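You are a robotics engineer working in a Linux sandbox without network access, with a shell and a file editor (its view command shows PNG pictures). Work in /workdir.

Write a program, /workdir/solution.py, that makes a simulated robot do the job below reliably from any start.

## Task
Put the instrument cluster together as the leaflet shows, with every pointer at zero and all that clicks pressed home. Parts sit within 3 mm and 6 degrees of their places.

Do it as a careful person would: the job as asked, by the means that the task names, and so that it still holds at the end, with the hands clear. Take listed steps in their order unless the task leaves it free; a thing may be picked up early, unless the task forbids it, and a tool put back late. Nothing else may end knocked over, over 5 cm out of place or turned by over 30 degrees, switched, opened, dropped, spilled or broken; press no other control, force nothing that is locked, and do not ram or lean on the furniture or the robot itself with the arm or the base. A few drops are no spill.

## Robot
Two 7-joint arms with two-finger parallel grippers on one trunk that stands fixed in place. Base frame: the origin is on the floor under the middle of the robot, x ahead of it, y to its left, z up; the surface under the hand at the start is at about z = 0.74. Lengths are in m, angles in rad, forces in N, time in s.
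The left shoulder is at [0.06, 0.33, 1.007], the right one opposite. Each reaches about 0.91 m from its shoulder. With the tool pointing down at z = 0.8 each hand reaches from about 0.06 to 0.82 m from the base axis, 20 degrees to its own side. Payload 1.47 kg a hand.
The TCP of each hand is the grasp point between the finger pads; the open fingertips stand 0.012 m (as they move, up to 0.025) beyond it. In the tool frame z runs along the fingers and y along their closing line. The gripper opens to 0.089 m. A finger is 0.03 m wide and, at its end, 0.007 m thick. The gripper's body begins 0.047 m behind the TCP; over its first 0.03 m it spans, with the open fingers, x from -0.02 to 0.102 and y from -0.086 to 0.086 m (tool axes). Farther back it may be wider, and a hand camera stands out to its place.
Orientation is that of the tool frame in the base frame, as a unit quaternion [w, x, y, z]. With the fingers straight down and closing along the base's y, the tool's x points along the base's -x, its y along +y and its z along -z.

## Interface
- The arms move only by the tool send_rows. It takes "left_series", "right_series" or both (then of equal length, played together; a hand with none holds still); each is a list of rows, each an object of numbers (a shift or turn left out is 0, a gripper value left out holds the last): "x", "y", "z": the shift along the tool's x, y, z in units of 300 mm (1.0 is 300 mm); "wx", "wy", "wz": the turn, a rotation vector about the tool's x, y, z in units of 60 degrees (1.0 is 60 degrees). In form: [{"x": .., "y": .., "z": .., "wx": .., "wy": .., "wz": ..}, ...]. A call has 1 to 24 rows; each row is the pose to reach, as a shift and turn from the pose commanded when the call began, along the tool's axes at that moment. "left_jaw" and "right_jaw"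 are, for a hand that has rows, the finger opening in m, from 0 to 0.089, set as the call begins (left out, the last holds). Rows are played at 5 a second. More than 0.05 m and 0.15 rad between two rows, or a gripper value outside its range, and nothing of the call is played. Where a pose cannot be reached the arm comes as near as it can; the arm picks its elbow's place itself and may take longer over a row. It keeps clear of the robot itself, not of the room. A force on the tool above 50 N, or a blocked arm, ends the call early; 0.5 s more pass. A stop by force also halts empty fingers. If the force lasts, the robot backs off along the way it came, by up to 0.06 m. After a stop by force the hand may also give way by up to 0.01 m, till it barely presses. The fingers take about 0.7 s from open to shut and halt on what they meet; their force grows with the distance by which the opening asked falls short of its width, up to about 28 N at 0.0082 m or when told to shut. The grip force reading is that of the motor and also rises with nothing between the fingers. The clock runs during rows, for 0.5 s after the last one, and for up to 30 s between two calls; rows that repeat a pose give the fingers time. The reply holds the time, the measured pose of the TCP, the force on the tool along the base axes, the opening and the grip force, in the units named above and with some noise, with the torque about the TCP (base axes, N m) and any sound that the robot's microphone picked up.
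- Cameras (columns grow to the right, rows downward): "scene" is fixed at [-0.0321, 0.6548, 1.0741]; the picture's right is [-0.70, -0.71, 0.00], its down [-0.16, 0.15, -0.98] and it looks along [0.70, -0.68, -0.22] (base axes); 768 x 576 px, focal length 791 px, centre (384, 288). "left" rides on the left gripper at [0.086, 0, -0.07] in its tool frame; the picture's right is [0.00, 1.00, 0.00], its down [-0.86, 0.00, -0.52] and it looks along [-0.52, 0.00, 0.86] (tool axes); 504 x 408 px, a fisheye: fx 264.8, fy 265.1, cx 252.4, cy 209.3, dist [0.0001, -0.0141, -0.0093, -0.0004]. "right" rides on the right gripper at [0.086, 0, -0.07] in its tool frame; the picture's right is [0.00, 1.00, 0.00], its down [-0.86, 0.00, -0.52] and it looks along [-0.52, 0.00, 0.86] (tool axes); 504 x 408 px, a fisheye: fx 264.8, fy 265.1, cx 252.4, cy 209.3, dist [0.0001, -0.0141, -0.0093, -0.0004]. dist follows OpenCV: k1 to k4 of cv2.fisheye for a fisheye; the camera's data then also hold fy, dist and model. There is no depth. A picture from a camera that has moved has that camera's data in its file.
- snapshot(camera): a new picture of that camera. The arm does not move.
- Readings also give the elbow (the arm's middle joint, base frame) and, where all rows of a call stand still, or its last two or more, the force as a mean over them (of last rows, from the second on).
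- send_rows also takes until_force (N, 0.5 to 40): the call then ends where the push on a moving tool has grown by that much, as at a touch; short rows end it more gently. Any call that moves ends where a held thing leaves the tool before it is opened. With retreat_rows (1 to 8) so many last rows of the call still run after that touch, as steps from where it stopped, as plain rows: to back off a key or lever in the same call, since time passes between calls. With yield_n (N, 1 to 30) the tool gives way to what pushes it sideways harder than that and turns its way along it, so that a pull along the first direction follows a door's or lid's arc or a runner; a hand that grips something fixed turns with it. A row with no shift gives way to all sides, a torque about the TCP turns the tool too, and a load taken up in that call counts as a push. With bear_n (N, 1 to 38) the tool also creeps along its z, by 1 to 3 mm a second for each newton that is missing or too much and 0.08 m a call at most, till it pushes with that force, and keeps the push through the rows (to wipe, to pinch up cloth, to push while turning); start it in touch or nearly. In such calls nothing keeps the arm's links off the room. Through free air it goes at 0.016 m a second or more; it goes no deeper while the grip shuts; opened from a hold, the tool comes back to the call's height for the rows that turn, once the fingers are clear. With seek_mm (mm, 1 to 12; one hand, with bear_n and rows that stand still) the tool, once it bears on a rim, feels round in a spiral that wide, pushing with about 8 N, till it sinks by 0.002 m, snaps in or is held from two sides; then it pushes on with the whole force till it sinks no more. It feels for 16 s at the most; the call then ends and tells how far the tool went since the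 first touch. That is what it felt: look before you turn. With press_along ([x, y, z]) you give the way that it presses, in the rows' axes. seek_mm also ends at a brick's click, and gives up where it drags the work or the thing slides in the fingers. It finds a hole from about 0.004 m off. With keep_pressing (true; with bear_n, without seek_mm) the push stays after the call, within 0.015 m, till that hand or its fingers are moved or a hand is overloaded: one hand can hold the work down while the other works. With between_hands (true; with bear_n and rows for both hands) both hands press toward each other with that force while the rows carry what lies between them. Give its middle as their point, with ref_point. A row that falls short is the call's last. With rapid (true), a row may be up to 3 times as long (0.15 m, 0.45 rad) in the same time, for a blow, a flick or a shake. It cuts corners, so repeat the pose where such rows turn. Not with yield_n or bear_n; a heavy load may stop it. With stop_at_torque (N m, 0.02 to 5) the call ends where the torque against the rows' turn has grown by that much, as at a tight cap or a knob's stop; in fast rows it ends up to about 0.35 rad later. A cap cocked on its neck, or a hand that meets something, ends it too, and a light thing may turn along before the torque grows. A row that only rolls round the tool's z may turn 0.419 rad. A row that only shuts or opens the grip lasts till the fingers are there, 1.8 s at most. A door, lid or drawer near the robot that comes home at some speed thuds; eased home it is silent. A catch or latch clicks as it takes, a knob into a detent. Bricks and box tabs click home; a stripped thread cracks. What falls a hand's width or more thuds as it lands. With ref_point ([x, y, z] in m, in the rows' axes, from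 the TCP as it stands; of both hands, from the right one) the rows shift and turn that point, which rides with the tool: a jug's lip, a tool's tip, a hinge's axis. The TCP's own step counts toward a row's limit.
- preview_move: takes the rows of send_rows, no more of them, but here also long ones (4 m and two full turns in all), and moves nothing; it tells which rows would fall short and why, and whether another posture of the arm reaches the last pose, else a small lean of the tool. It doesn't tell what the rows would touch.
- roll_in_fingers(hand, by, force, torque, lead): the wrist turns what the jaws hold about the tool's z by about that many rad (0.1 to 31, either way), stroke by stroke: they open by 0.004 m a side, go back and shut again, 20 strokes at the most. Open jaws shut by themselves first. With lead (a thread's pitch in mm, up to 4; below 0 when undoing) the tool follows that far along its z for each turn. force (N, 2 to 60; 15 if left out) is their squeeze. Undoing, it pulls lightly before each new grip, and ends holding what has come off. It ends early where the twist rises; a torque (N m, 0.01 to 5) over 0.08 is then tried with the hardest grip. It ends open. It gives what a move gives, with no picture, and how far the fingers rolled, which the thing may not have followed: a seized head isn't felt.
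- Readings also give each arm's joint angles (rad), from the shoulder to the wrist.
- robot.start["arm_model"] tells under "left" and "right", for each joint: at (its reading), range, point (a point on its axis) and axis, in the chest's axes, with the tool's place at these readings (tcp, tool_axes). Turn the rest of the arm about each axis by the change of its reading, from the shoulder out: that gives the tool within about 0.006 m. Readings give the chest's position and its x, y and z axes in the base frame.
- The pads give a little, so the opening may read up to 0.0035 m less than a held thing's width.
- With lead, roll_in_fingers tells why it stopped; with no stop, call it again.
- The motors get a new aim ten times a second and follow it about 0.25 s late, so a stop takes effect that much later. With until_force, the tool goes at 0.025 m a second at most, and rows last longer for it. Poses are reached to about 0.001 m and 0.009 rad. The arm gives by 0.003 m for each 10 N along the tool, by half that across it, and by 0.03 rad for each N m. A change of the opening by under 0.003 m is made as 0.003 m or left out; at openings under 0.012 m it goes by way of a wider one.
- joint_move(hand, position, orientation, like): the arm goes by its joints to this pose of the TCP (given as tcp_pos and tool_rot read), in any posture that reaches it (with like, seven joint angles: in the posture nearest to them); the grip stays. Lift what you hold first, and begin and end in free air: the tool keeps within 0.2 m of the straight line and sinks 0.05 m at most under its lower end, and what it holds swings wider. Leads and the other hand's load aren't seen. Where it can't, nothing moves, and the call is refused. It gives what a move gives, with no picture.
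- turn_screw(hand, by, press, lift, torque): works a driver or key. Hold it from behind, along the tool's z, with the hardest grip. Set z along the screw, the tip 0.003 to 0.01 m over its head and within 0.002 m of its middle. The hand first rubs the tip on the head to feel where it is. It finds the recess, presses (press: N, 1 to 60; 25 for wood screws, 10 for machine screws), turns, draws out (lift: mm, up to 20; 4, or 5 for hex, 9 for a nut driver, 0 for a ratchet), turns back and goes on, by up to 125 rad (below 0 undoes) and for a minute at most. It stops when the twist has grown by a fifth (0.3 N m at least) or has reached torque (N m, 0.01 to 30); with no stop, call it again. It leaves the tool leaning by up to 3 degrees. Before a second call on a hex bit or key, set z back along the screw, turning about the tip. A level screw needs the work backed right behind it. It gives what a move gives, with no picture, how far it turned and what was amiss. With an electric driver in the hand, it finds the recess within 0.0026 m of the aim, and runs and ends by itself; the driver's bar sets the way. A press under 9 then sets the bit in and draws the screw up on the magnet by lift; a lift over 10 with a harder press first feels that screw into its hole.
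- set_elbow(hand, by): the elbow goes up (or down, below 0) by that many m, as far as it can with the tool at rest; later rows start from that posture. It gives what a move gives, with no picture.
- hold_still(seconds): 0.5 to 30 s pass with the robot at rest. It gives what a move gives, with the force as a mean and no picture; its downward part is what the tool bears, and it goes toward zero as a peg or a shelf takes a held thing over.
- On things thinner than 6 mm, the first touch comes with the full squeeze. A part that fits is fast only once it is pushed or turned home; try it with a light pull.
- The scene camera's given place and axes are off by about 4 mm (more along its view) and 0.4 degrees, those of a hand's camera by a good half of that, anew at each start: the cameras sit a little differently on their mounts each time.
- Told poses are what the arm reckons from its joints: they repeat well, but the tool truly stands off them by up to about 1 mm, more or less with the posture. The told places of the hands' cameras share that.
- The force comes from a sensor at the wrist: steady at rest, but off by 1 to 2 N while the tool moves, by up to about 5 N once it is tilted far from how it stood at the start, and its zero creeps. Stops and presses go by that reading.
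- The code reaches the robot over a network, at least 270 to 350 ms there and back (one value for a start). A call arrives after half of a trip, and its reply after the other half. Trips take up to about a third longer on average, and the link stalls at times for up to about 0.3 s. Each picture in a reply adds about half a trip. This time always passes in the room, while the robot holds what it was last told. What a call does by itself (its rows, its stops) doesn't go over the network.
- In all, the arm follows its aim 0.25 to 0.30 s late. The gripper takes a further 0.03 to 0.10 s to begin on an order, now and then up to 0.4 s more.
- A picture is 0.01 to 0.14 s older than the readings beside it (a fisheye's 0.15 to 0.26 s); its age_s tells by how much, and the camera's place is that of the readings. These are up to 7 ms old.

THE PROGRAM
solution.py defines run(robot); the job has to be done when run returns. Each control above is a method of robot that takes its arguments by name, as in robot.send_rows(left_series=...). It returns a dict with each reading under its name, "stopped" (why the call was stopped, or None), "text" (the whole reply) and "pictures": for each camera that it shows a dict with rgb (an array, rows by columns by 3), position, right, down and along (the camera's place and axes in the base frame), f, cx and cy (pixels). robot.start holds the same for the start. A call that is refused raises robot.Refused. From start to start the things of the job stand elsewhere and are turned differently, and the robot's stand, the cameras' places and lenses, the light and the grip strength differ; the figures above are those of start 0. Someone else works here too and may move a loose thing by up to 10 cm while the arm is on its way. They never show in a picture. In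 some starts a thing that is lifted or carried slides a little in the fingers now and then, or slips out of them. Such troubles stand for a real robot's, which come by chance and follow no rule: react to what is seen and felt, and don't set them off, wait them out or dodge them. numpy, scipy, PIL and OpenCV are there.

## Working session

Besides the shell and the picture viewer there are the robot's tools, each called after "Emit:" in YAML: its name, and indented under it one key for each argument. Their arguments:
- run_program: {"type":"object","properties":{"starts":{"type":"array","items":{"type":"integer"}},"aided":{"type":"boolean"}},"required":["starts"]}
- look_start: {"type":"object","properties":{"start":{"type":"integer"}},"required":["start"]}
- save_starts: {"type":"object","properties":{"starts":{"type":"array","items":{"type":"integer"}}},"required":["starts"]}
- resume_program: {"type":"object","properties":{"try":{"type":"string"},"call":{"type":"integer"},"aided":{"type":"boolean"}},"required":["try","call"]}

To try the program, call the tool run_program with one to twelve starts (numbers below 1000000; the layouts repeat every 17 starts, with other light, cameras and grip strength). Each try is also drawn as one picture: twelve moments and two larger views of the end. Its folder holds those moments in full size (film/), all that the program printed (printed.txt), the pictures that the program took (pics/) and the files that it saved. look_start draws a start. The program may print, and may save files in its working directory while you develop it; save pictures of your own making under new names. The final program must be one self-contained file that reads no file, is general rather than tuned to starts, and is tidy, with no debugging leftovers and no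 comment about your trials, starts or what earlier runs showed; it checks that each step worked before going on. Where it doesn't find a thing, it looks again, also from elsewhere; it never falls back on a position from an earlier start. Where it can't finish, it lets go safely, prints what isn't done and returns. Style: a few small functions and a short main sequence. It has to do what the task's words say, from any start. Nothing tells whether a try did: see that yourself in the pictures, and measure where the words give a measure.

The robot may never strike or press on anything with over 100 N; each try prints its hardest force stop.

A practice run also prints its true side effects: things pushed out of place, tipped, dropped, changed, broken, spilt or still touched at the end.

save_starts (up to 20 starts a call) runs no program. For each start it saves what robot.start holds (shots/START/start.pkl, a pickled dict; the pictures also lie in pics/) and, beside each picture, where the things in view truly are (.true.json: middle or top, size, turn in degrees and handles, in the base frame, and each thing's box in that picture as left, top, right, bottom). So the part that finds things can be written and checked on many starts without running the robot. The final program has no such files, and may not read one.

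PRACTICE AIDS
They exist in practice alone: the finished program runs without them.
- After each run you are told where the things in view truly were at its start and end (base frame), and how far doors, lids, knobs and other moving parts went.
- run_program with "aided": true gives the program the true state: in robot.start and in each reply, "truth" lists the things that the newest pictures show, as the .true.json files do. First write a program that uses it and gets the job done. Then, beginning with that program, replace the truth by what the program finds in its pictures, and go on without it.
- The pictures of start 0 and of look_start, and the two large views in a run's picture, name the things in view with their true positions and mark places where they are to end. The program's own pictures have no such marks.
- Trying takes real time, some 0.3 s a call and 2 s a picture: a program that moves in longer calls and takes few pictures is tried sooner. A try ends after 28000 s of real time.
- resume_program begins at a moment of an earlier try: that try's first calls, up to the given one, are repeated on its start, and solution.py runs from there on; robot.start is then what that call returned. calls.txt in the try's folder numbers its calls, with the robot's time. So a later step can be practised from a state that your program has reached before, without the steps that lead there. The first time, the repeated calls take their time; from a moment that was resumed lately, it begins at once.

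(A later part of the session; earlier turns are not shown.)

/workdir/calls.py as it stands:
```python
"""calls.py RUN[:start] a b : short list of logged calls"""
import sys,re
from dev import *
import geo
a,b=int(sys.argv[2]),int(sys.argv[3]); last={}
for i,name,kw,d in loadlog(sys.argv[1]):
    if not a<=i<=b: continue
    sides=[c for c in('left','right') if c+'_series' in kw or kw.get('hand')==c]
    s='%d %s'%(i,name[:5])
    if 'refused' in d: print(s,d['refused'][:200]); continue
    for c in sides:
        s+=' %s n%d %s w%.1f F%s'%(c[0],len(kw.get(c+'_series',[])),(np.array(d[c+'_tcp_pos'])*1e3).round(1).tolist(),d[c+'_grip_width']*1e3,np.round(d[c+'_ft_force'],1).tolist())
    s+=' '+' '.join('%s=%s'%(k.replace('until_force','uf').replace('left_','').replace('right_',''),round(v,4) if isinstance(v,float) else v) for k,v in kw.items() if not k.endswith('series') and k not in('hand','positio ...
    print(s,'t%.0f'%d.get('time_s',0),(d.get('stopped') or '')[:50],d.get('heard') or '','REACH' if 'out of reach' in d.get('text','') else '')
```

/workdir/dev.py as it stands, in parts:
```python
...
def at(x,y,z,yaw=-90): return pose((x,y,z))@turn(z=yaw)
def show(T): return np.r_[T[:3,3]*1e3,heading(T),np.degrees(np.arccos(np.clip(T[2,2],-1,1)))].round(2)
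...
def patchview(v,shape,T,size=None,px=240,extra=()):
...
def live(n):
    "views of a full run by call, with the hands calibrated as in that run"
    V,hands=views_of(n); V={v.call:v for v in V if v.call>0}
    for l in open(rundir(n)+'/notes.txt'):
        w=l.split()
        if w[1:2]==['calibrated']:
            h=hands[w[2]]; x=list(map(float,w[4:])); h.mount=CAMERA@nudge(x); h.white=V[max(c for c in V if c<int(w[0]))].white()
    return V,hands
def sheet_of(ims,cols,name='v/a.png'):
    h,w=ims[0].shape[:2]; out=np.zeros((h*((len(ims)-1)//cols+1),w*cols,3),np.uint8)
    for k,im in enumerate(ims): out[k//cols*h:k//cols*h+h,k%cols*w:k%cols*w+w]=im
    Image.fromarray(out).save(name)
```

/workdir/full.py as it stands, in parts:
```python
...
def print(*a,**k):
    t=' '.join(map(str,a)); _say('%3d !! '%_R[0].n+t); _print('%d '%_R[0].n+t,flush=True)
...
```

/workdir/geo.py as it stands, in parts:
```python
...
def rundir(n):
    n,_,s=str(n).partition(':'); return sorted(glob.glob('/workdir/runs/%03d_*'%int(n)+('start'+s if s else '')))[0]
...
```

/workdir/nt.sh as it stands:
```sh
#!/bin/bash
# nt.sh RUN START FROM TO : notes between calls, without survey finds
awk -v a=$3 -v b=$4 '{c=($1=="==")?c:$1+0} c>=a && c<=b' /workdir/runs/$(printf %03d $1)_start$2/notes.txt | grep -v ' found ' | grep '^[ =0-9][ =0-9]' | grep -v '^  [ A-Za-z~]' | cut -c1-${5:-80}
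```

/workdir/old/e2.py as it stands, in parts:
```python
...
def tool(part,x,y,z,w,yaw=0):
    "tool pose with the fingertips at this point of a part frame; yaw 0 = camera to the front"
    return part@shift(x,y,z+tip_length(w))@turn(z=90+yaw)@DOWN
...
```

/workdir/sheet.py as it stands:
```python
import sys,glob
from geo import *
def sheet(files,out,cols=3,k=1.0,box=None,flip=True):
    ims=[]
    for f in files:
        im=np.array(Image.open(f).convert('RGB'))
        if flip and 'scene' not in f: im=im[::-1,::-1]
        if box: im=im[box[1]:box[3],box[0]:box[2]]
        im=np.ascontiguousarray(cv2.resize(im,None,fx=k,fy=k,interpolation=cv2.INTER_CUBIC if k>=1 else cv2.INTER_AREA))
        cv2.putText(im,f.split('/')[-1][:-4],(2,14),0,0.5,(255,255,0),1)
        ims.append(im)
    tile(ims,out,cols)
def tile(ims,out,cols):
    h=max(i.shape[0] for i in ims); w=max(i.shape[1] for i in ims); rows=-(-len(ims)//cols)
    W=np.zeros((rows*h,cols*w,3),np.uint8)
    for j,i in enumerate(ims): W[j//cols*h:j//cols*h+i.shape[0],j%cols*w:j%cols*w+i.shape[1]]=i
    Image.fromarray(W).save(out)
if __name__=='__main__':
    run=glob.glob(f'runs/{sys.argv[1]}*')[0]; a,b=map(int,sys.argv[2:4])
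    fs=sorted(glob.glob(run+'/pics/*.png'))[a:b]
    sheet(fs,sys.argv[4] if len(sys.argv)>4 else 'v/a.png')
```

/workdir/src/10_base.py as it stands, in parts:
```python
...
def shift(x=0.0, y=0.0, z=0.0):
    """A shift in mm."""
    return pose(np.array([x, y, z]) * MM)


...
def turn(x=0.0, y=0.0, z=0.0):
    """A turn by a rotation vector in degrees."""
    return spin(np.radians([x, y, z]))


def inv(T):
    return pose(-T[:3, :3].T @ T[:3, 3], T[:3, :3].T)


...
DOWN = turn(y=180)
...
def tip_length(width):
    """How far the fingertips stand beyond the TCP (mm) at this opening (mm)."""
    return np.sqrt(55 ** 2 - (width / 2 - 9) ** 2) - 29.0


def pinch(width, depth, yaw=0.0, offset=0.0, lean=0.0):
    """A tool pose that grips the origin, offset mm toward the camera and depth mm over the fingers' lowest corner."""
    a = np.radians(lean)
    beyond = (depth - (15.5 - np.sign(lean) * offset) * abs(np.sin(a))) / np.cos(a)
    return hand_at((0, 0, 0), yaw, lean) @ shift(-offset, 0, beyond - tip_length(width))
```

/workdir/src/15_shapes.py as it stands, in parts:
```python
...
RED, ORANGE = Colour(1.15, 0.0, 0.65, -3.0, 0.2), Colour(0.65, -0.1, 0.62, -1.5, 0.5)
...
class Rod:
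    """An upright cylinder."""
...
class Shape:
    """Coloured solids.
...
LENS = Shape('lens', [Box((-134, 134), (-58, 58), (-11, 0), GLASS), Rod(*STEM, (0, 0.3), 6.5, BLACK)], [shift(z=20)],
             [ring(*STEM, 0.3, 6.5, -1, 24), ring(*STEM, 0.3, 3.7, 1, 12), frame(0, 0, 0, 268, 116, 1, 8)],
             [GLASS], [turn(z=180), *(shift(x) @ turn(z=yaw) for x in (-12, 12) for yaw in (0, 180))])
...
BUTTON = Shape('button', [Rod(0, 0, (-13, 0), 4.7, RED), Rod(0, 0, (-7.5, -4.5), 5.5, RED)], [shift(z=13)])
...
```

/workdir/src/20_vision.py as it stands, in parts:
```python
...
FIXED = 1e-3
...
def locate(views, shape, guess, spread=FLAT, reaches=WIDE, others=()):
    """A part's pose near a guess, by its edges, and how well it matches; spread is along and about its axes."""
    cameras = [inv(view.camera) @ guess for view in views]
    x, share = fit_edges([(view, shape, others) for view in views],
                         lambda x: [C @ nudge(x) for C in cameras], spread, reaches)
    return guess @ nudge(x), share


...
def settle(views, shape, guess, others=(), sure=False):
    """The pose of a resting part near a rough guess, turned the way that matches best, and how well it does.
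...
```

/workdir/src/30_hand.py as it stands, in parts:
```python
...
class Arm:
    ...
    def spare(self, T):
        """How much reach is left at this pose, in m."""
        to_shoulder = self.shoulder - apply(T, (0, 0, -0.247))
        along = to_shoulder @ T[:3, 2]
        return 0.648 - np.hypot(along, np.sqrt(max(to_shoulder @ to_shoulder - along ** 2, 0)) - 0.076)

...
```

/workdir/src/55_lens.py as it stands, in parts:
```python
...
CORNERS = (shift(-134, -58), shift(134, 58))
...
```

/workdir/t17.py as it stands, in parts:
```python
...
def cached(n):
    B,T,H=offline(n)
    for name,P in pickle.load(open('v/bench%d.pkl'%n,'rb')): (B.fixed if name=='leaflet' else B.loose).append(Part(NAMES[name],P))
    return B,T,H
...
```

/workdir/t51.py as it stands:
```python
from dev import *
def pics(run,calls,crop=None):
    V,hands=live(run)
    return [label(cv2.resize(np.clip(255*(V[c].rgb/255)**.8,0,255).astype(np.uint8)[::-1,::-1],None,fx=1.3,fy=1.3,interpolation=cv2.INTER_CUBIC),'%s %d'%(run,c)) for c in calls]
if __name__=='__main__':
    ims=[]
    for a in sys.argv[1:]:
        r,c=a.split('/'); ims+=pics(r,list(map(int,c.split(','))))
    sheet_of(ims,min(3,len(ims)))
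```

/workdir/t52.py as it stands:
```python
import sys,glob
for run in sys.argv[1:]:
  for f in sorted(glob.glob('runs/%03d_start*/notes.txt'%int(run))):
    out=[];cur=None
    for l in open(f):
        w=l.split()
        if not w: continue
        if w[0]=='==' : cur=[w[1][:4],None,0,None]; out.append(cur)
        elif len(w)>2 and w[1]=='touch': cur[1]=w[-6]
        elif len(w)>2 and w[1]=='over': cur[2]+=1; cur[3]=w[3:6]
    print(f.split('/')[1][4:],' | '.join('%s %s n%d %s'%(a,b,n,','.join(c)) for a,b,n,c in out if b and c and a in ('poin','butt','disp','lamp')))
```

View /workdir/v/a.png

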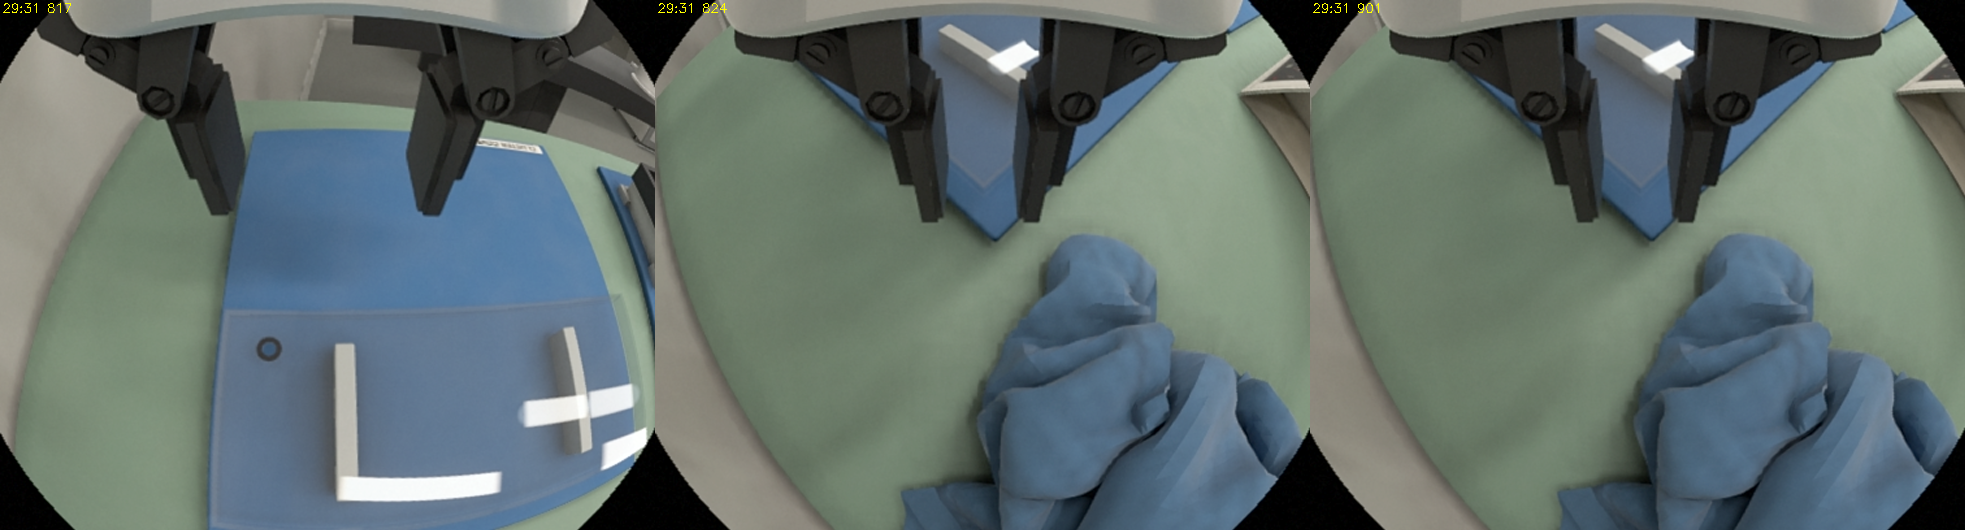

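```bash
cd /workdir && export OMP_NUM_THREADS=1; cat > t58.py <<'E'
from t17 import *
for n in range(17):
    B,T,H=cached(n); L=[p for p in B.loose if p.shape is LENS][0].pose; tips=tip_length(24); s='%2d %s'%(n,show(L)[:4])
    for lean in (20,23,26,28,31):
        hold=turn(z=45) @ shift(12, 0, -4) @ turn(y=-lean) @ DOWN @ turn(z=180) @ shift(-15, 0, 0.9 - tips)
        s+=' %3.0f'%(1e3*min(B.left.arm.spare(shift(z=z)@L@CORNERS[0]@hold) for z in (0,55)))
    print(s)
E
python3 t58.py; grep -h "inspect lens\|remeasure hood" runs/029_start*/notes.txt | awk '{printf "%s ", ($2=="inspect")? "z=" $7 "\n" : $7}'
```

```text
 0 [ 632.88 -424.08  767.04  -96.28]   2  14  24  31  40
 1 [ 650.03 -320.    765.87  -97.04]  63  75  85  91 100
 2 [ 691.2  -352.09  765.34  -79.92]  26  38  48  54  63
 3 [ 593.93 -313.21  766.76  -85.87] 119 131 141 147 156
 4 [ 690.21 -304.79  765.    -81.08]  60  72  82  88  97
 5 [ 617.26 -307.92  766.8   -89.07] 105 117 127 133 142
 6 [ 544.54 -385.1   767.02  -89.6 ]  91 103 113 120 128
 7 [ 593.19 -404.16  765.64  -80.75]  47  58  68  74  83
 8 [ 606.84 -378.66  767.4   -94.61]  55  67  77  84  93
 9 [ 654.57 -405.29  767.35  -93.9 ]   4  16  26  33  42
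10 [ 708.77 -245.21  766.95  -85.52]  81  93 103 110 119
11 [ 662.94 -286.01  766.97  -89.62]  86  98 108 114 123
12 [ 597.77 -296.13  767.79  -92.25] 124 136 146 152 161
13 [ 648.25 -358.77  767.94  -92.88]  43  55  65  72  81
14 [ 749.3  -373.67  765.84  -84.1 ] -32 -20  -9  -3   6
15 [ 670.84 -250.6   765.36  -88.43] 104 116 126 132 141
16 [ 623.44 -366.29  767.11  -89.55]  58  69  80  86  95
0 0 z=767.2
 -0.2 0.1 z=767.4
 2 -2.2 z=765.9
 -0.6 0.8 z=767.4
 0.1 -0.4 z=767
 0.1 -0.2 z=767.4
 0.8 -1.2 z=766.1
 1.3 -1.1 z=765.7
 -0.2 0.5 z=767.1
 0.5 -0.7 z=767.1
 -0.4 0.4 z=766.2
 
```

```bash
cd /workdir && ./nt.sh 29 28 655 702; python3 calls.py 29:28 680 702 | cut -c1-150; grep -h -A12 "== lens" runs/029_start{26,30,17}/notes.txt | grep carry | cut -c1-40 | tr '\n' '|'; grep -h -A1 "== catches" runs/02[89]_start*/notes.txt | grep top | awk '{printf "%s ",$3}'; python3 t52.py 29 | sed 's/.*butt/butt/'
```

```text
657 top  1.86 502.3 19 822.3 0 180
== button (call 661, cpu 117)
661 plan left 2.34 741.9 226.4 770 0 180
670 inspect button 0.79 733.6 226.2 748.5 0 0
670 plan left 2.34 741.6 226.2 766.4 0 180
672 still button 0.66 1.1 0.2 0 0 0 0
677 plan left 1.25 466.1 -95.4 831 -90.3 180
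681 in hand button 0.46 1.5 0 0.1 0 0 0
681 remeasure dial plate 0.74 -0.4 0.3 0.1 0 0 0.7
684 touch button 3.65 463.7 -94.6 834.6 -89.5 180
687 over  -2.50 -0.1 -0.5 -2.5 0 0 0.1
691 plan left 1.25 467.7 -87.4 838.4 -89.5 180
695 top  -3.18 467.7 -87.4 838.4 -89.5 180
701 !! button: the button did not click
== button (call 705, cpu 118)
680 send_ l n2 [466.4, -95.0, 865.8] w11.2 F[-0.1, 0.5, 0.3]  t1126   
681 snaps camera=left t0   
682 send_ l n6 [463.9, -94.4, 844.1] w11.2 F[0.0, 0.4, 0.5] uf=4 t1129   
683 send_ l n2 [464.6, -92.9, 841.6] w11.2 F[0.1, 0.1, 0.3] uf=4 t1130   
684 send_ l n5 [463.7, -94.6, 834.6] w11.2 F[0.0, 0.3, 0.7] uf=1.5 t1132 stopped in row 5 (left hand): the force on the too  
685 send_ l n3 [467.9, -91.0, 839.1] w11.2 F[-0.2, 0.4, 0.2] uf=4 t1134   
686 send_ l n3 [468.0, -89.3, 835.7] w11.2 F[0.1, 0.3, 0.3] uf=4 t1135   
687 send_ l n7 [467.3, -90.3, 825.1] w11.2 F[0.0, 0.6, 0.1] uf=2.0 t1137   
688 send_ l n12 [466.9, -90.0, 824.1] w11.2 F[0.0, 0.5, 1.1] uf=15 t1140 stopped in row 10 (left hand): the force on the to  
689 send_ l n2 [467.2, -90.1, 824.1] w11.2 F[0.1, 0.2, 0.2]  t1141   
690 send_ l n2 [467.2, -90.1, 824.1] w16.0 F[0.1, 0.5, 0.4] jaw=0.0162 t1143   
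691 send_ l n3 [467.8, -90.9, 849.4] w16.0 F[-0.1, 0.2, 0.3]  t1144   
692 send_ l n4 [468.1, -87.0, 854.1] w0.0 F[0.0, 0.4, 0.5] jaw=0.0 t1146   
693 send_ l n2 [466.7, -87.9, 850.1] w0.0 F[0.0, 0.3, 0.2] uf=4 t1147   
694 send_ l n2 [467.5, -87.2, 848.4] w0.0 F[0.0, 0.4, 0.4] uf=4 t1148   
695 send_ l n9 [467.9, -87.6, 835.2] w0.0 F[-0.2, 0.5, 1.0] uf=2.0 t1151 stopped in row 9 (left hand): the force on the too  
696 send_ l n16 [467.8, -87.4, 835.2] w0.0 F[-0.3, 1.1, 2.0] uf=22 t1154 stopped in row 13 (left hand): the force on the to  
697 send_ l n2 [467.9, -87.8, 835.0] w0.0 F[0.3, 0.2, 2.7]  t1155   
698 send_ l n23 [468.1, -87.2, 835.0] w0.0 F[-2.1, 1.8, 5.1] uf=32 t1160 stopped in row 19 (left hand): the force on the to  
699 send_ l n2 [469.5, -88.2, 834.6] w0.0 F[-1.9, 1.6, 5.4]  t1161   
700 send_ l n2 [469.1, -88.0, 834.7] w16.0 F[-0.1, 0.2, 0.3] jaw=0.016 t1163   
701 send_ l n4 [469.9, -88.5, 873.2] w16.0 F[-0.1, 0.3, 0.2]  t1165   
702 send_ l n2 [469.8, -88.1, 875.2] w16.0 F[0.0, 0.3, 0.0]  t1166   
698 carry -0.1 0.86 654.5 -405.2 767.4 -|699 carry -0.2 2.76 654.5 -405.4 767.3 -|700 carry -0.4 3.47 654.3 -405 767.3 -95|701 carry -0.5 4.67 654.1 -405.4 780.8 -|702 carry -0.3 3.96 654.5 -404.7 822.7 -|703 carry -0.2 4.45 629.3 -350.7 823.2 -|704 carry -0.4 4.48 604.8 -296.3 822.4 -|705 carry -0.3 4.46 579.4 -242 822.7 -92|699 carry -0.3 0.43 648 -358.3 767.4 -94|700 carry -0.4 2.18 647.9 -358.3 767.4 -|701 carry -0.5 3.41 648.2 -358.6 767.4 -|702 carry -0.6 3.71 648 -358.7 781.8 -94|703 carry -0.8 4.71 648.1 -358.8 822.2 -|704 carry -0.6 4.48 623.6 -303.9 822.2 -|705 carry -0.4 4.57 600.1 -249 821.9 -93|706 carry -0.6 4.93 575.4 -194.2 822 -92|658 carry 0.2 0.24 633.1 -423.8 767.2 -9|659 carry 0.1 0.98 633 -423.4 767.4 -97.|660 carry -0.3 2.97 633.2 -423.5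 767.1 -|661 carry -0.4 4.11 633.3 -423.6 781.5 -|662 carry -0.4 4.16 633.1 -423.7 822 -98|663 carry -0.2 4.42 614.2 -374.3 822 -97|664 carry -0.3 4.86 596.3 -324.8 821.7 -|665 carry -0.3 4.09 577.7 -275.4 821.7 -|2.21 2.21 1.91 2.29 2.17 2.63 1.56 2.22 2.54 1.16 2.23 1.86 1.91 -5.27 -4.57 -4.97 2.05 2.41 2.39 butt -0.75 n1 0.3,-0.1,1
start20 disp 0.20 n1 -0.5,0.2,1.3 | lamp 0.88 n2 -0.4,0.5,1.5 | lamp 0.28 n1 -0.4,0.6,1.6 | lamp -0.06 n1 -0.3,0.2,1
butt -1.35 n1 0,0,0.8
start24 
butt -0.98 n1 0,-0.3,5
butt -0.17 n1 -0.3,-0.1,4.7
butt 3.65 n1 -0.1,-0.5,-2.5
butt 1.03 n1 0.1,-0.4,5.2
start31 disp 0.30 n1 0.1,0,1.6 | lamp 0.83 n1 -0.2,0.2,1.1 | lamp -0.09 n1 0.3,0.3,1.4 | lamp -0.08 n1 0.1,0.3,1.3 | lamp 1.58 n1 0.3,0.3,1.3 | poin 0.48 n1 -0.1,0.2,1.2 | poin 0.27 n1 0.2,-0.2,2.7 | poin -0.85 n1 0.2,-0.2,1.3 | poin -0.43 n1 0.5,0.2,1
butt -0.15 n1 -0.6,0.3,1.1
butt -0.06 n1 -0.2,0.1,1.3
butt -0.57 n1 0.6,-0.5,5.4
```

```bash
cd /workdir && grep "found button" runs/029_start28/notes.txt | head -3; cat > t59.py <<'E'
from dev import *
V,hands=live('29:28'); ims=[]
T=at(.7336,.2262,.7485,0); T2=at(.734,.226,.753,0)
for c in (668,670,672):
    ims.append(patchview(V[c],BUTTON,T,16,320,[(BUTTON,T2)])); ims.append(patchview(V[c],Shape('x',[Rod(0,0,(-6.6,-6.5),.01,RED)]),T,16,320))
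v=V[681]; G=v.tool@inv(shift(z=-5)@pinch(11,3,0,8))
ims.append(patchview(v,BUTTON,G,24,320)); ims.append(patchview(v,Shape('x',[Rod(0,0,(-6.6,-6.5),.01,RED)]),G,24,320))
sheet_of(ims,4)
E
python3 t59.py
```

```text
 50 found button 0.73 733.9 226.4 752.1 0 0
```

View /workdir/v/a.png

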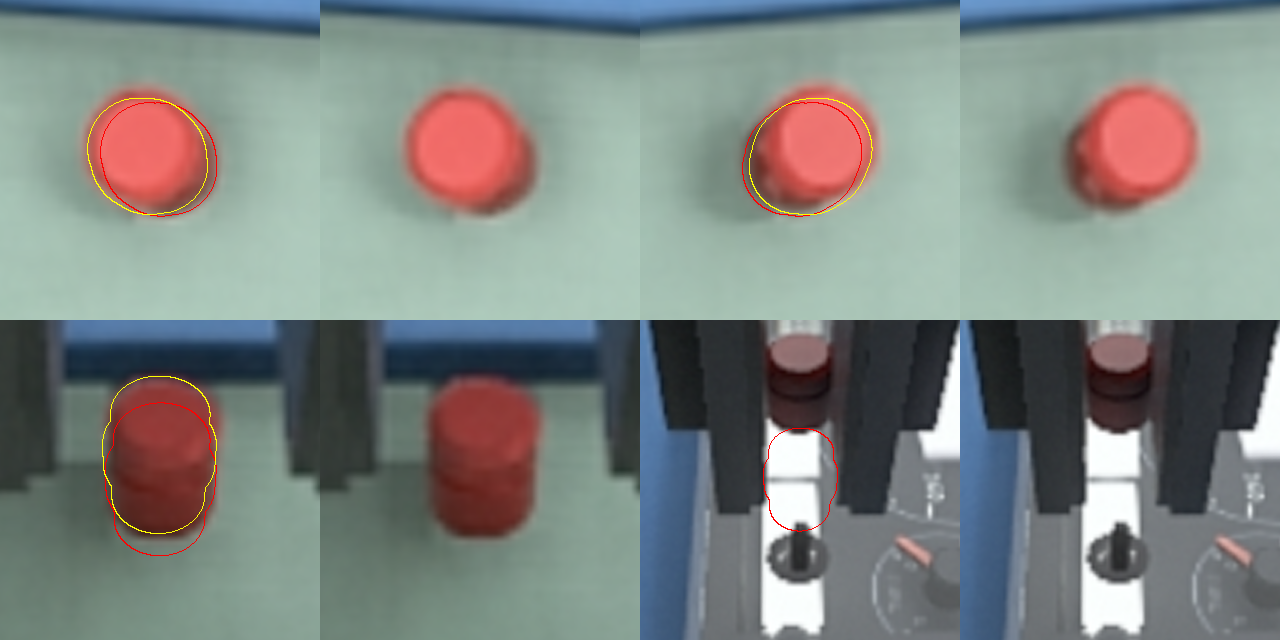

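```bash
cd /workdir && export OMP_NUM_THREADS=1; cat > t60.py <<'E'
from dev import *
import re
def notes(run): return [l.split() for l in open(rundir(run)+'/notes.txt')]
cases=[]
for d in sorted(glob.glob('runs/02[89]_start*')):
    r,s=map(int,re.findall(r'\d+',d)); run='%d:%d'%(r,s); N=notes(run)
    ws=[w for w in N if w[1:3]==['inspect','button']]
    if not ws: continue
    w=ws[0]; c=int(w[0]); V,hands=live(run); x,y,z=map(float,w[4:7]); z0=761 if z>756 else 753
    cases.append((run,[V[k] for k in V if c-2<=k<=c],at(x/1e3,y/1e3,(z0-.7)/1e3,0),z-z0,[V[k] for k in V if c<k<=c+3]))
pickle.dump(cases,open('v/buttons.pkl','wb'))
print([round(c[3],1) for c in cases])
E
python3 t60.py; cat > t61.py <<'E'
from dev import *
cases=pickle.load(open('v/buttons.pkl','rb'))
def model(*rods): return Shape('button',[Rod(0,0,z,r,RED) for z,r in rods],[shift(z=13)])
for rods in ([((-13,0),4.7),((-7.5,-4.5),5.5)],[((-13,0),5.5)],[((-13,0),5.3)],[((-13,0),5.0)],[((-13,0),5),((-5,-.7),5.5)],[((-13,0),4.7),((-13,-1),5.4)],[((-13,0),4.7),((-5,-1),5.5),((-13,-5),5.1)],[((-13,-5),5),((-5,0),5.5)]):
    S=model(*rods); R=[]
    for run,W,T,_,more in cases:
        P,q=settle(W,S,T,(),True); P2,sh=locate(more,S,P,(1,1,.2,FIXED,FIXED,2)); R.append((q,(P-T)[2,3]*1e3,sh,np.linalg.norm((P2-P)[:3,3])*1e3))
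    R=np.array(R); print(rods,'q %.2f dz %.1f+-%.1f max %.1f still %.2f move %.1f'%(R[:,0].mean(),R[:,1].mean(),R[:,1].std(),np.abs(R[:,1]).max(),R[:,2].mean(),R[:,3].mean()))
ims=[patchview(c[4][0],Shape('x',[Rod(0,0,(-6.6,-6.5),.01,RED)]),c[2],12,240) for c in cases[:12]]; sheet_of(ims,6)
E
python3 t61.py
```

```text
[0.2, -0.6, 0.2, -1.8, -0.8, 0.8, 0.8, 0.2, 0.8, -0.8, -1.9, -4.5, 0.7, -1.0, 0.8, 0.1]
[((-13, 0), 4.7), ((-7.5, -4.5), 5.5)] q 0.80 dz 0.1+-1.3 max 3.8 still 0.49 move 1.0
[((-13, 0), 5.5)] q 0.89 dz -1.7+-0.6 max 2.8 still 0.76 move 0.5
[((-13, 0), 5.3)] q 0.90 dz -0.8+-0.9 max 2.3 still 0.80 move 0.7
[((-13, 0), 5.0)] q 0.83 dz -0.2+-0.7 max 1.4 still 0.70 move 0.7
[((-13, 0), 5), ((-5, -0.7), 5.5)] q 0.85 dz -0.8+-0.6 max 2.0 still 0.75 move 0.5
[((-13, 0), 4.7), ((-13, -1), 5.4)] q 0.87 dz 0.0+-0.7 max 1.4 still 0.77 move 0.6
[((-13, 0), 4.7), ((-5, -1), 5.5), ((-13, -5), 5.1)] q 0.83 dz -0.4+-0.6 max 1.2 still 0.71 move 0.5
[((-13, -5), 5), ((-5, 0), 5.5)] q 0.88 dz -1.7+-1.0 max 3.2 still 0.81 move 0.7
```

View /workdir/v/a.png

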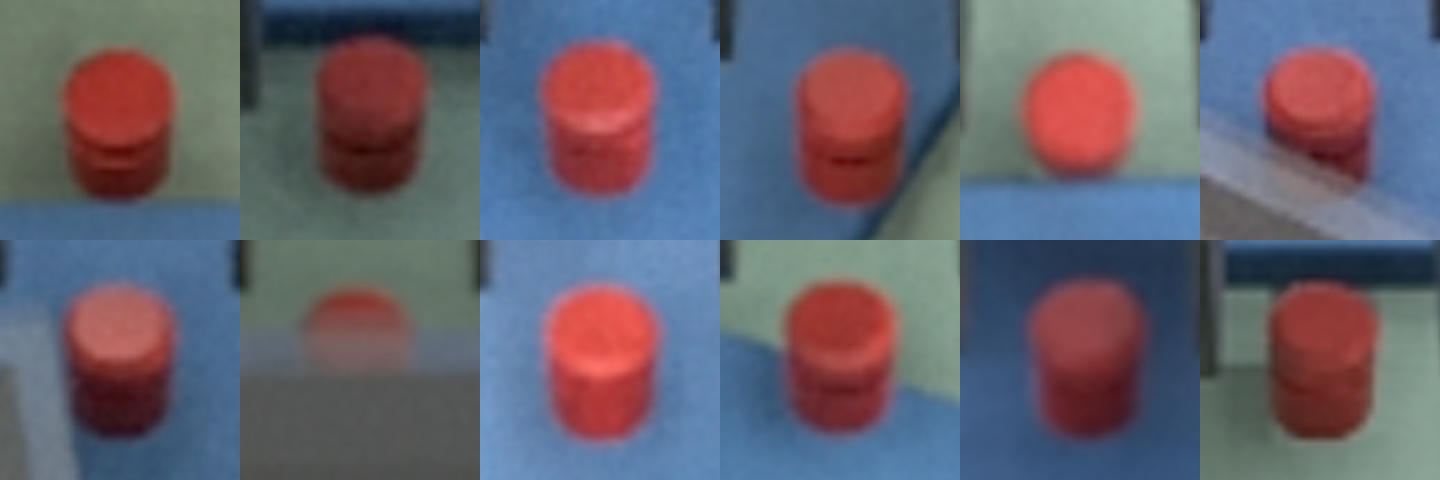

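```bash
cd /workdir && ./nt.sh 29 20 140 240 | grep -v " over \|in hand\|remeas\|touch"; ./nt.sh 29 20 425 470; echo; ./nt.sh 29 24 85 100
```

```text
142 plan right 1.34 425.4 20.4 793.1 179.9 180
153 pressed display 1.00 -0.5 0.5 0.2 0 0.5 0.2
== lamp (call 155, cpu 104)
155 plan left 78.23 533.3 292.5 780 10 155
155 plan left 78.23 533.3 292.5 780 10 155
164 inspect lamp 0.75 537.3 289.2 752.3 -126.3 90
164 plan left 77.81 536.3 291.8 779.2 -10 155
168 still lamp 0.12 -0.6 0 0.4 0 -0.1 0
174 inspect lamp 0.61 536.6 290 751.9 -127.6 90
174 plan left 77.19 536 292.6 779.4 -10 155
178 still lamp 0.15 0 0 0.5 0 -0.1 0
184 inspect lamp 0.62 536 289.8 751.4 -129.6 90
184 plan left 76.05 535.5 292.8 779.4 -10 155
188 still lamp 0.12 -0.6 0 0.4 0 0.1 0
194 inspect lamp 0.61 536.4 290.4 752.2 -125.3 90
194 plan left 77.73 535.4 292.7 779.3 -10 155
198 still lamp 0.16 -0.6 0 0.7 0 -0.5 0
204 inspect lamp 0.59 537 290 753.4 -126.4 90
204 plan left 77.44 535.7 292.3 779.4 -10 155
208 still lamp 0.20 -0.5 0.1 1.6 0 0.4 0
214 inspect lamp 0.62 536.4 289.6 752.1 -129.3 90
214 plan left 75.89 535.9 292.1 779.3 -10 155
218 still lamp 0.16 -0.7 0.1 1.7 0 0.6 0
224 inspect lamp 0.61 536.2 290.4 751.6 -125.2 90
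224 plan left 76.98 535.2 292.7 779.2 -10 155
228 still lamp 0.15 -0.7 0 0.8 0 -0.4 0
234 inspect lamp 0.65 536.8 289.7 752.3 -129.7 90
234 plan left 75.85 535.9 292.3 779.2 -10 155
238 still lamp 0.13 -0.1 0.1 1.3 0 0.2 0
238 !! lamp: the lamp could not be taken
== lamp (call 242, cpu 121)
433 hand-over lamp 0.67 0.3 1.1 -0.8 0 0 0
442 plan right 2.37 425.4 99.7 787.9 170.2 180
446 in hand lamp 0.36 -0.5 0.1 -0.3 0 0 0
446 remeasure circuit board 0.79 -0.3 -0.1 -0.2 0 0 -0.1
449 touch lamp -0.06 425.5 103.2 789.9 170.2 179.7
452 over  1.00 -0.3 0.2 1 0 0.5 0.1
454 pressed lamp 1.00 -0.5 -0.1 -0.1 0.2 0.2 -0.1
== lamp (call 456, cpu 173)
456 plan None inf 551 280.4 775.4 142.7 180
456 plan None inf 551 280.4 775.4 142.7 180
465 inspect lamp 0.72 537.6 290.8 753.3 -126.7 90
465 plan None inf 551.5 280.5 775.2 143.2 180
465 !! lamp: the lamp cannot be reached
== lamp (call 469, cpu 177)

 89 lies circuit board 0.79 0 0 -0.3 -0.2 -0.2 -0.1
== display (call 89, cpu 98)
 89 plan None inf 478.8 345.3 767.4 161 180
 89 plan None inf 478.8 345.3 767.4 161 180
 98 inspect display 0.57 468.7 347.2 750.4 66.4 90
 98 plan None inf 477 342.9 768.5 156.5 180
 98 !! display: the display cannot be reached
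== display (call 102, cpu 100)
```

```bash
cd /workdir && python3 t51.py 29:20/162,164,168,465 29:24/96,98 2>&1 | tail -1; grep "found display\|found lamp" runs/029_start24/notes.txt | head -8;  grep "found dial" runs/029_start20/notes.txt; ./nt.sh 27 7 85 130
```

```text
 52 found lamp 0.67 643.8 110.8 753.2 97 90
 52 found lamp 0.66 414.5 285.5 752.9 -175.3 90
 52 found lamp 0.65 368.3 88.6 753.2 11.3 90
 52 found lamp 0.65 367.8 37.6 753.2 67.7 90
 52 found display 0.60 469.8 348.4 747.5 71 90
 52 found display 0.49 493 -219.8 755.4 -3.5 90
 52 found display 0.48 413.2 -219.8 755.4 -176.1 90
 52 found display 0.48 357.8 -384.9 747.4 99.8 90
 50 found dial plate 0.83 602.8 305 766.4 -90.1 0.6
 50 found dial plate 0.60 281 -401.3 767.4 -89.8 0.1
270 found dial plate 0.82 590.9 276.6 766 -90.3 1
270 found dial plate 0.60 281.2 -395.2 767.5 90 0
499 found dial plate 0.82 590.8 276.8 766.5 -90.3 0.5
499 found dial plate 0.59 281.2 -403.5 767.4 -90 0
539 found dial plate 0.83 591 276.6 766.7 -90.3 0.4
539 found dial plate 0.58 281 -402 767.3 -89.7 0.2
 85 over  0.36 -0.8 -0.2 0.5 -0.2 -0.2 0.1
 91 lies circuit board 0.84 -0.7 -0.6 0 -0.4 -0.2 0
== display (call 91, cpu 98)
 91 plan None inf 478.9 349.9 766.4 158 162.7
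 91 plan None inf 478.9 349.9 766.4 158 162.7
100 inspect display 0.72 468.1 346.8 753 68 96.7
100 plan left 2.20 477 350.4 773 160.3 160.1
104 still display 0.09 0 0 0 0.1 -0.7 0
110 inspect display 0.13 455.9 355 748.6 -105.8 83.6
110 plan left 2.82 479.5 404.3 766.5 149.7 177.9
114 still display 0.66 0.1 0 1.7 0 -0.3 0
121 rows left 0.00 477.4 405.1 875.5 149.1 178
130 hand-over display 0.79 1.1 0.6 -1.7 2.2 -0.2 1
```

View /workdir/v/a.png

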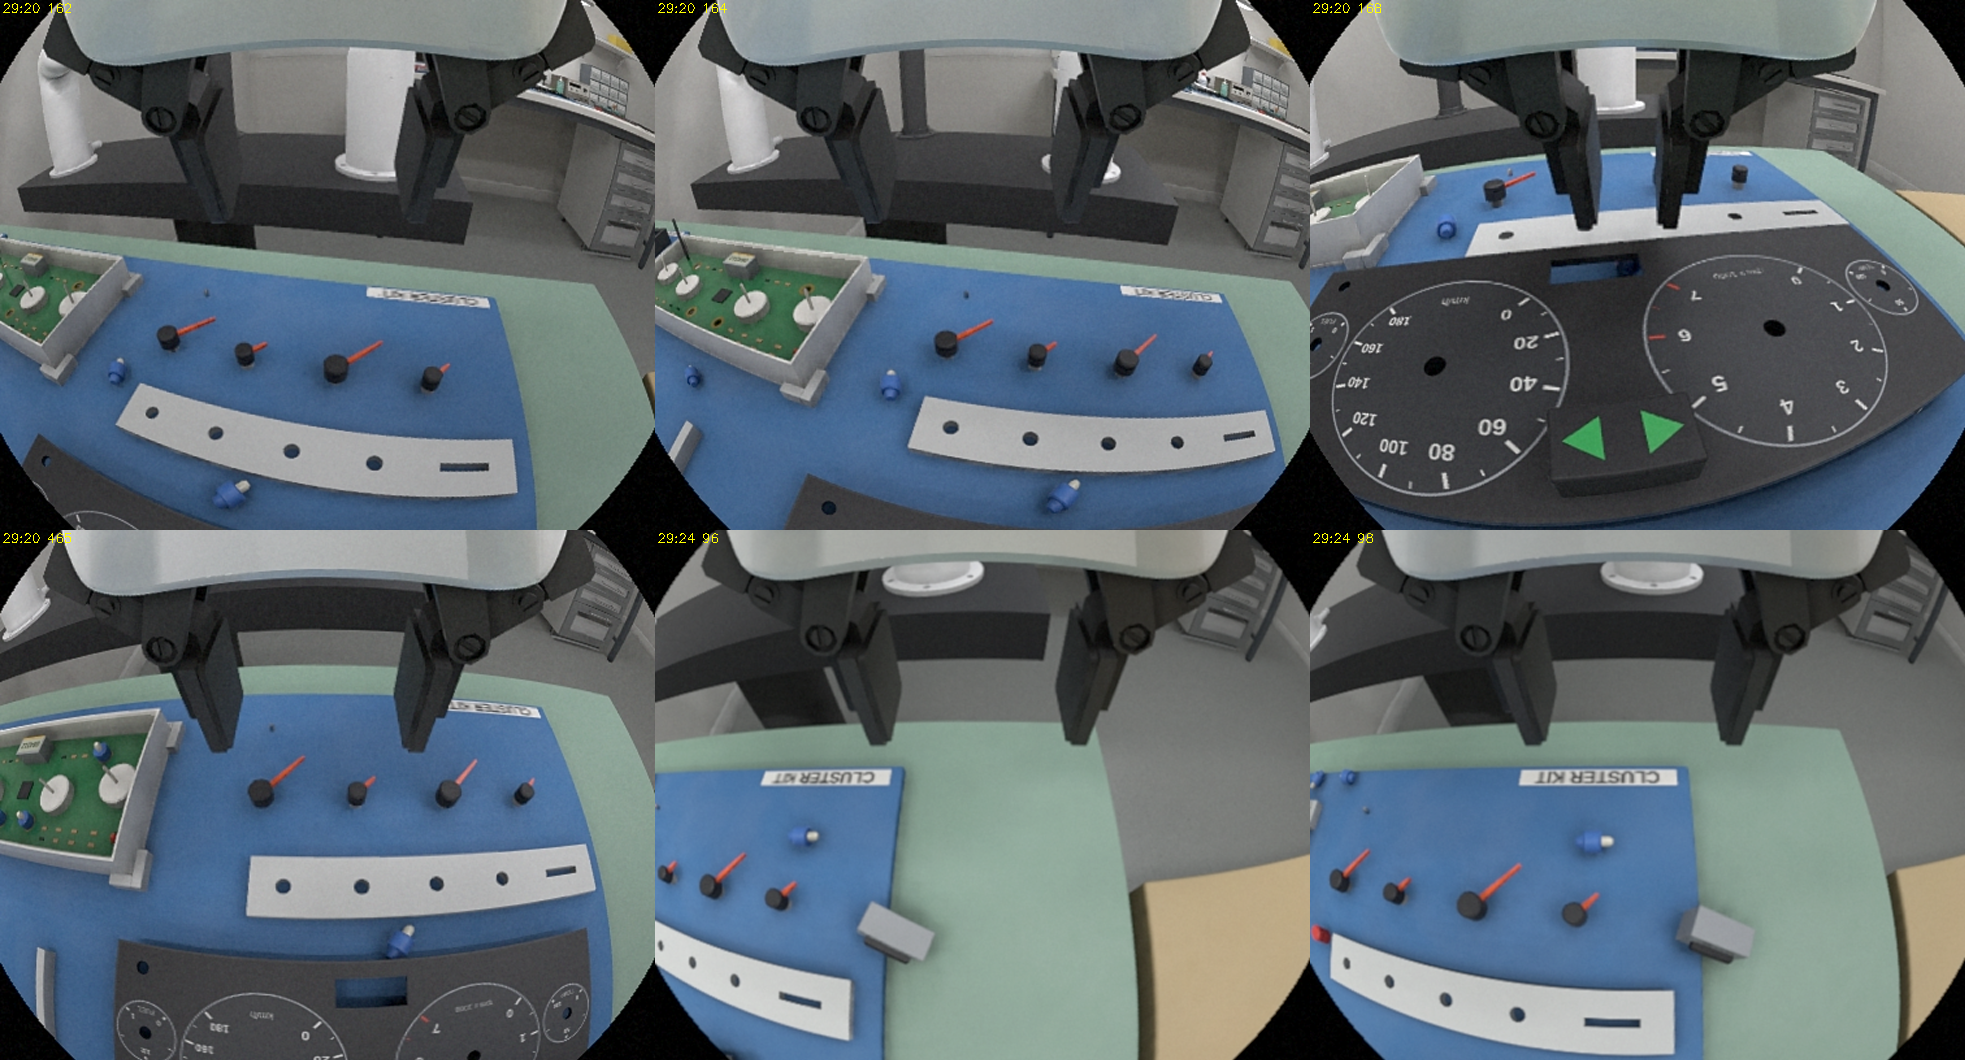

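```bash
cd /workdir && python3 calls.py 29:20 165 172 | cut -c1-100; for s in 35 25; do echo "--- $s"; ./nt.sh 29 $s 86 330 | awk '$2=="over"{n++; if(n>3) next} $2!="over"{n=0} {print}' | sed '/== lamp/,$d'; done
```

```text
165 send_ l n1 [477.5, 242.1, 881.1] w20.9 F[0.1, 0.6, -0.3] jaw=0.0212 t315   
166 joint l n0 [548.3, 289.8, 875.0] w20.9 F[-0.5, 0.7, -0.8]  t317   
167 send_ l n4 [547.3, 290.0, 804.6] w20.9 F[0.0, 0.8, -0.4]  t319   
168 snaps camera=left t0   
169 send_ l n2 [546.8, 289.6, 874.7] w60.1 F[-0.4, 0.6, -0.6] jaw=0.06 t321   
170 joint l n0 [480.3, 342.0, 880.8] w60.1 F[0.0, 0.4, -0.4]  t322   
171 send_ l n2 [481.6, 342.5, 880.7] w60.1 F[0.0, 0.4, -0.1]  t324   
172 snaps camera=left t0   
--- 35
 89 lies circuit board 0.86 0 -0.1 0 -0.3 -0.1 -0.1
== display (call 89, cpu 98)
 89 plan left 5.27 614.9 406 774.5 165.4 180
 89 plan left 5.27 614.9 406 774.5 165.4 180
 98 inspect display 0.78 606.3 407.9 754.4 -105 90
 98 plan left 5.22 615.5 405.5 775.7 165 180
100 still display 0.51 0.6 0 1.2 0 -0.1 0
107 rows left 0.00 614.6 406.4 875.2 164.9 179.9
116 hand-over display 0.90 -0.1 -0.2 -2.3 1.1 -1 0.7
125 plan right 1.66 474.9 19.6 791.9 180 180
126 !! display: the display slipped
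== display (call 130, cpu 101)
158 plan None inf 481.8 -57.7 775.6 64.2 180
158 plan None inf 481.8 -57.7 775.6 64.2 180
164 inspect display 0.39 488.3 -50.3 758.2 152.3 90
164 plan left 56.96 491.4 -46.1 791.3 -118.2 165
168 still display 0.47 -0.3 -0.1 0 0 0.3 0
173 plan left 4.28 485.8 182.8 775.5 0 180
179 plan left 7.79 486.1 182.4 775.2 0.3 179.9
185 inspect display 0.53 495 182.8 754.1 -90.2 89.9
185 plan left 7.83 485.6 182.7 775.7 -0.1 179.9
187 still display 0.46 0.5 0 1.1 0 -0.1 0
201 hand-over display 0.77 0 0.8 -1.6 4.4 -0.5 -0.1
210 plan right 1.34 474.5 19.6 791.7 0 180
213 in hand display 0.90 0.2 -0.1 0.4 0 0 -1.1
213 remeasure circuit board 0.76 0.7 0.2 0.3 0 0 0
216 touch display 3.59 474.5 22 791.4 -1.2 180
219 over  4.00 -0.2 0.6 4 0 0 0
222 over  4.10 -0.4 0.4 4.1 0 0 0
225 over  3.90 0 0.4 3.9 0 0 0
288 !! display: the display did not go in
== display (call 298, cpu 173)
326 plan left 1.25 501 178 786.4 -89.7 179.8
326 plan left 1.25 501 178 786.4 -89.7 179.8
--- 25
 94 inspect display 0.78 367.2 349.3 755.6 -35.3 90
 94 plan left 2.20 361.8 341.6 777 54.4 180
 96 still display 0.57 0.7 0 1.2 0 -0.1 0
103 rows left 0.00 362.1 343.3 875.2 54.4 179.9
111 hand-over display 0.63 -0.7 6.7 -3.3 9.2 2.3 1.1
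120 plan right 1.79 425.8 -31.5 790.7 180 180
123 in hand display 0.34 0.4 0 0.3 0 0 0.5
123 remeasure circuit board 0.93 0.3 0.9 0.4 0 0 0
126 touch display -0.37 427.8 -34.8 794.2 -179.4 179.9
129 over  4.40 0 0 4.4 -0.1 0 0.1
132 over  4.40 0.1 0.1 4.4 -0.1 0 -0.4
135 over  4.60 -0.8 0 4.6 -0.1 0 0.1
198 !! display: the display did not go in
== display (call 208, cpu 103)
234 plan left 1.25 450.6 136.3 783.8 92.1 179.8
234 plan left 1.25 450.6 136.3 783.8 92.1 179.8
240 inspect display 0.29 451.2 134.8 749 1.9 0.2
240 plan right 65.80 449.5 135.6 784.2 2.4 155
249 inspect display 0.67 451.5 130.4 754.1 -178.1 90
249 plan left 9.95 451.8 120.9 774.3 91.6 180
258 inspect display 0.71 451.8 130.6 756 -177.7 90
258 plan left 9.64 452 121.1 777.2 92.1 180
260 still display 0.54 -0.1 0.1 1.4 0 -0.1 0
267 rows left 0.00 451.9 122.9 875.3 92.1 179.9
276 hand-over display 0.67 1.1 1.5 -3.8 2.7 -1.4 0.1
285 plan right 1.25 426 -31.7 791 0 180
289 in hand display 0.66 0.3 0.1 0 0 0 1.1
289 remeasure circuit board 0.82 -1.1 -1.4 -0.2 0 0 -0.1
292 touch display -0.15 424.2 -32.9 793.4 1 179.7
295 over  2.80 -0.4 0.2 2.8 -0.1 -0.3 0.2
297 pressed display 1.00 -0.4 0 0.8 0.2 -0.1 -0.1
```

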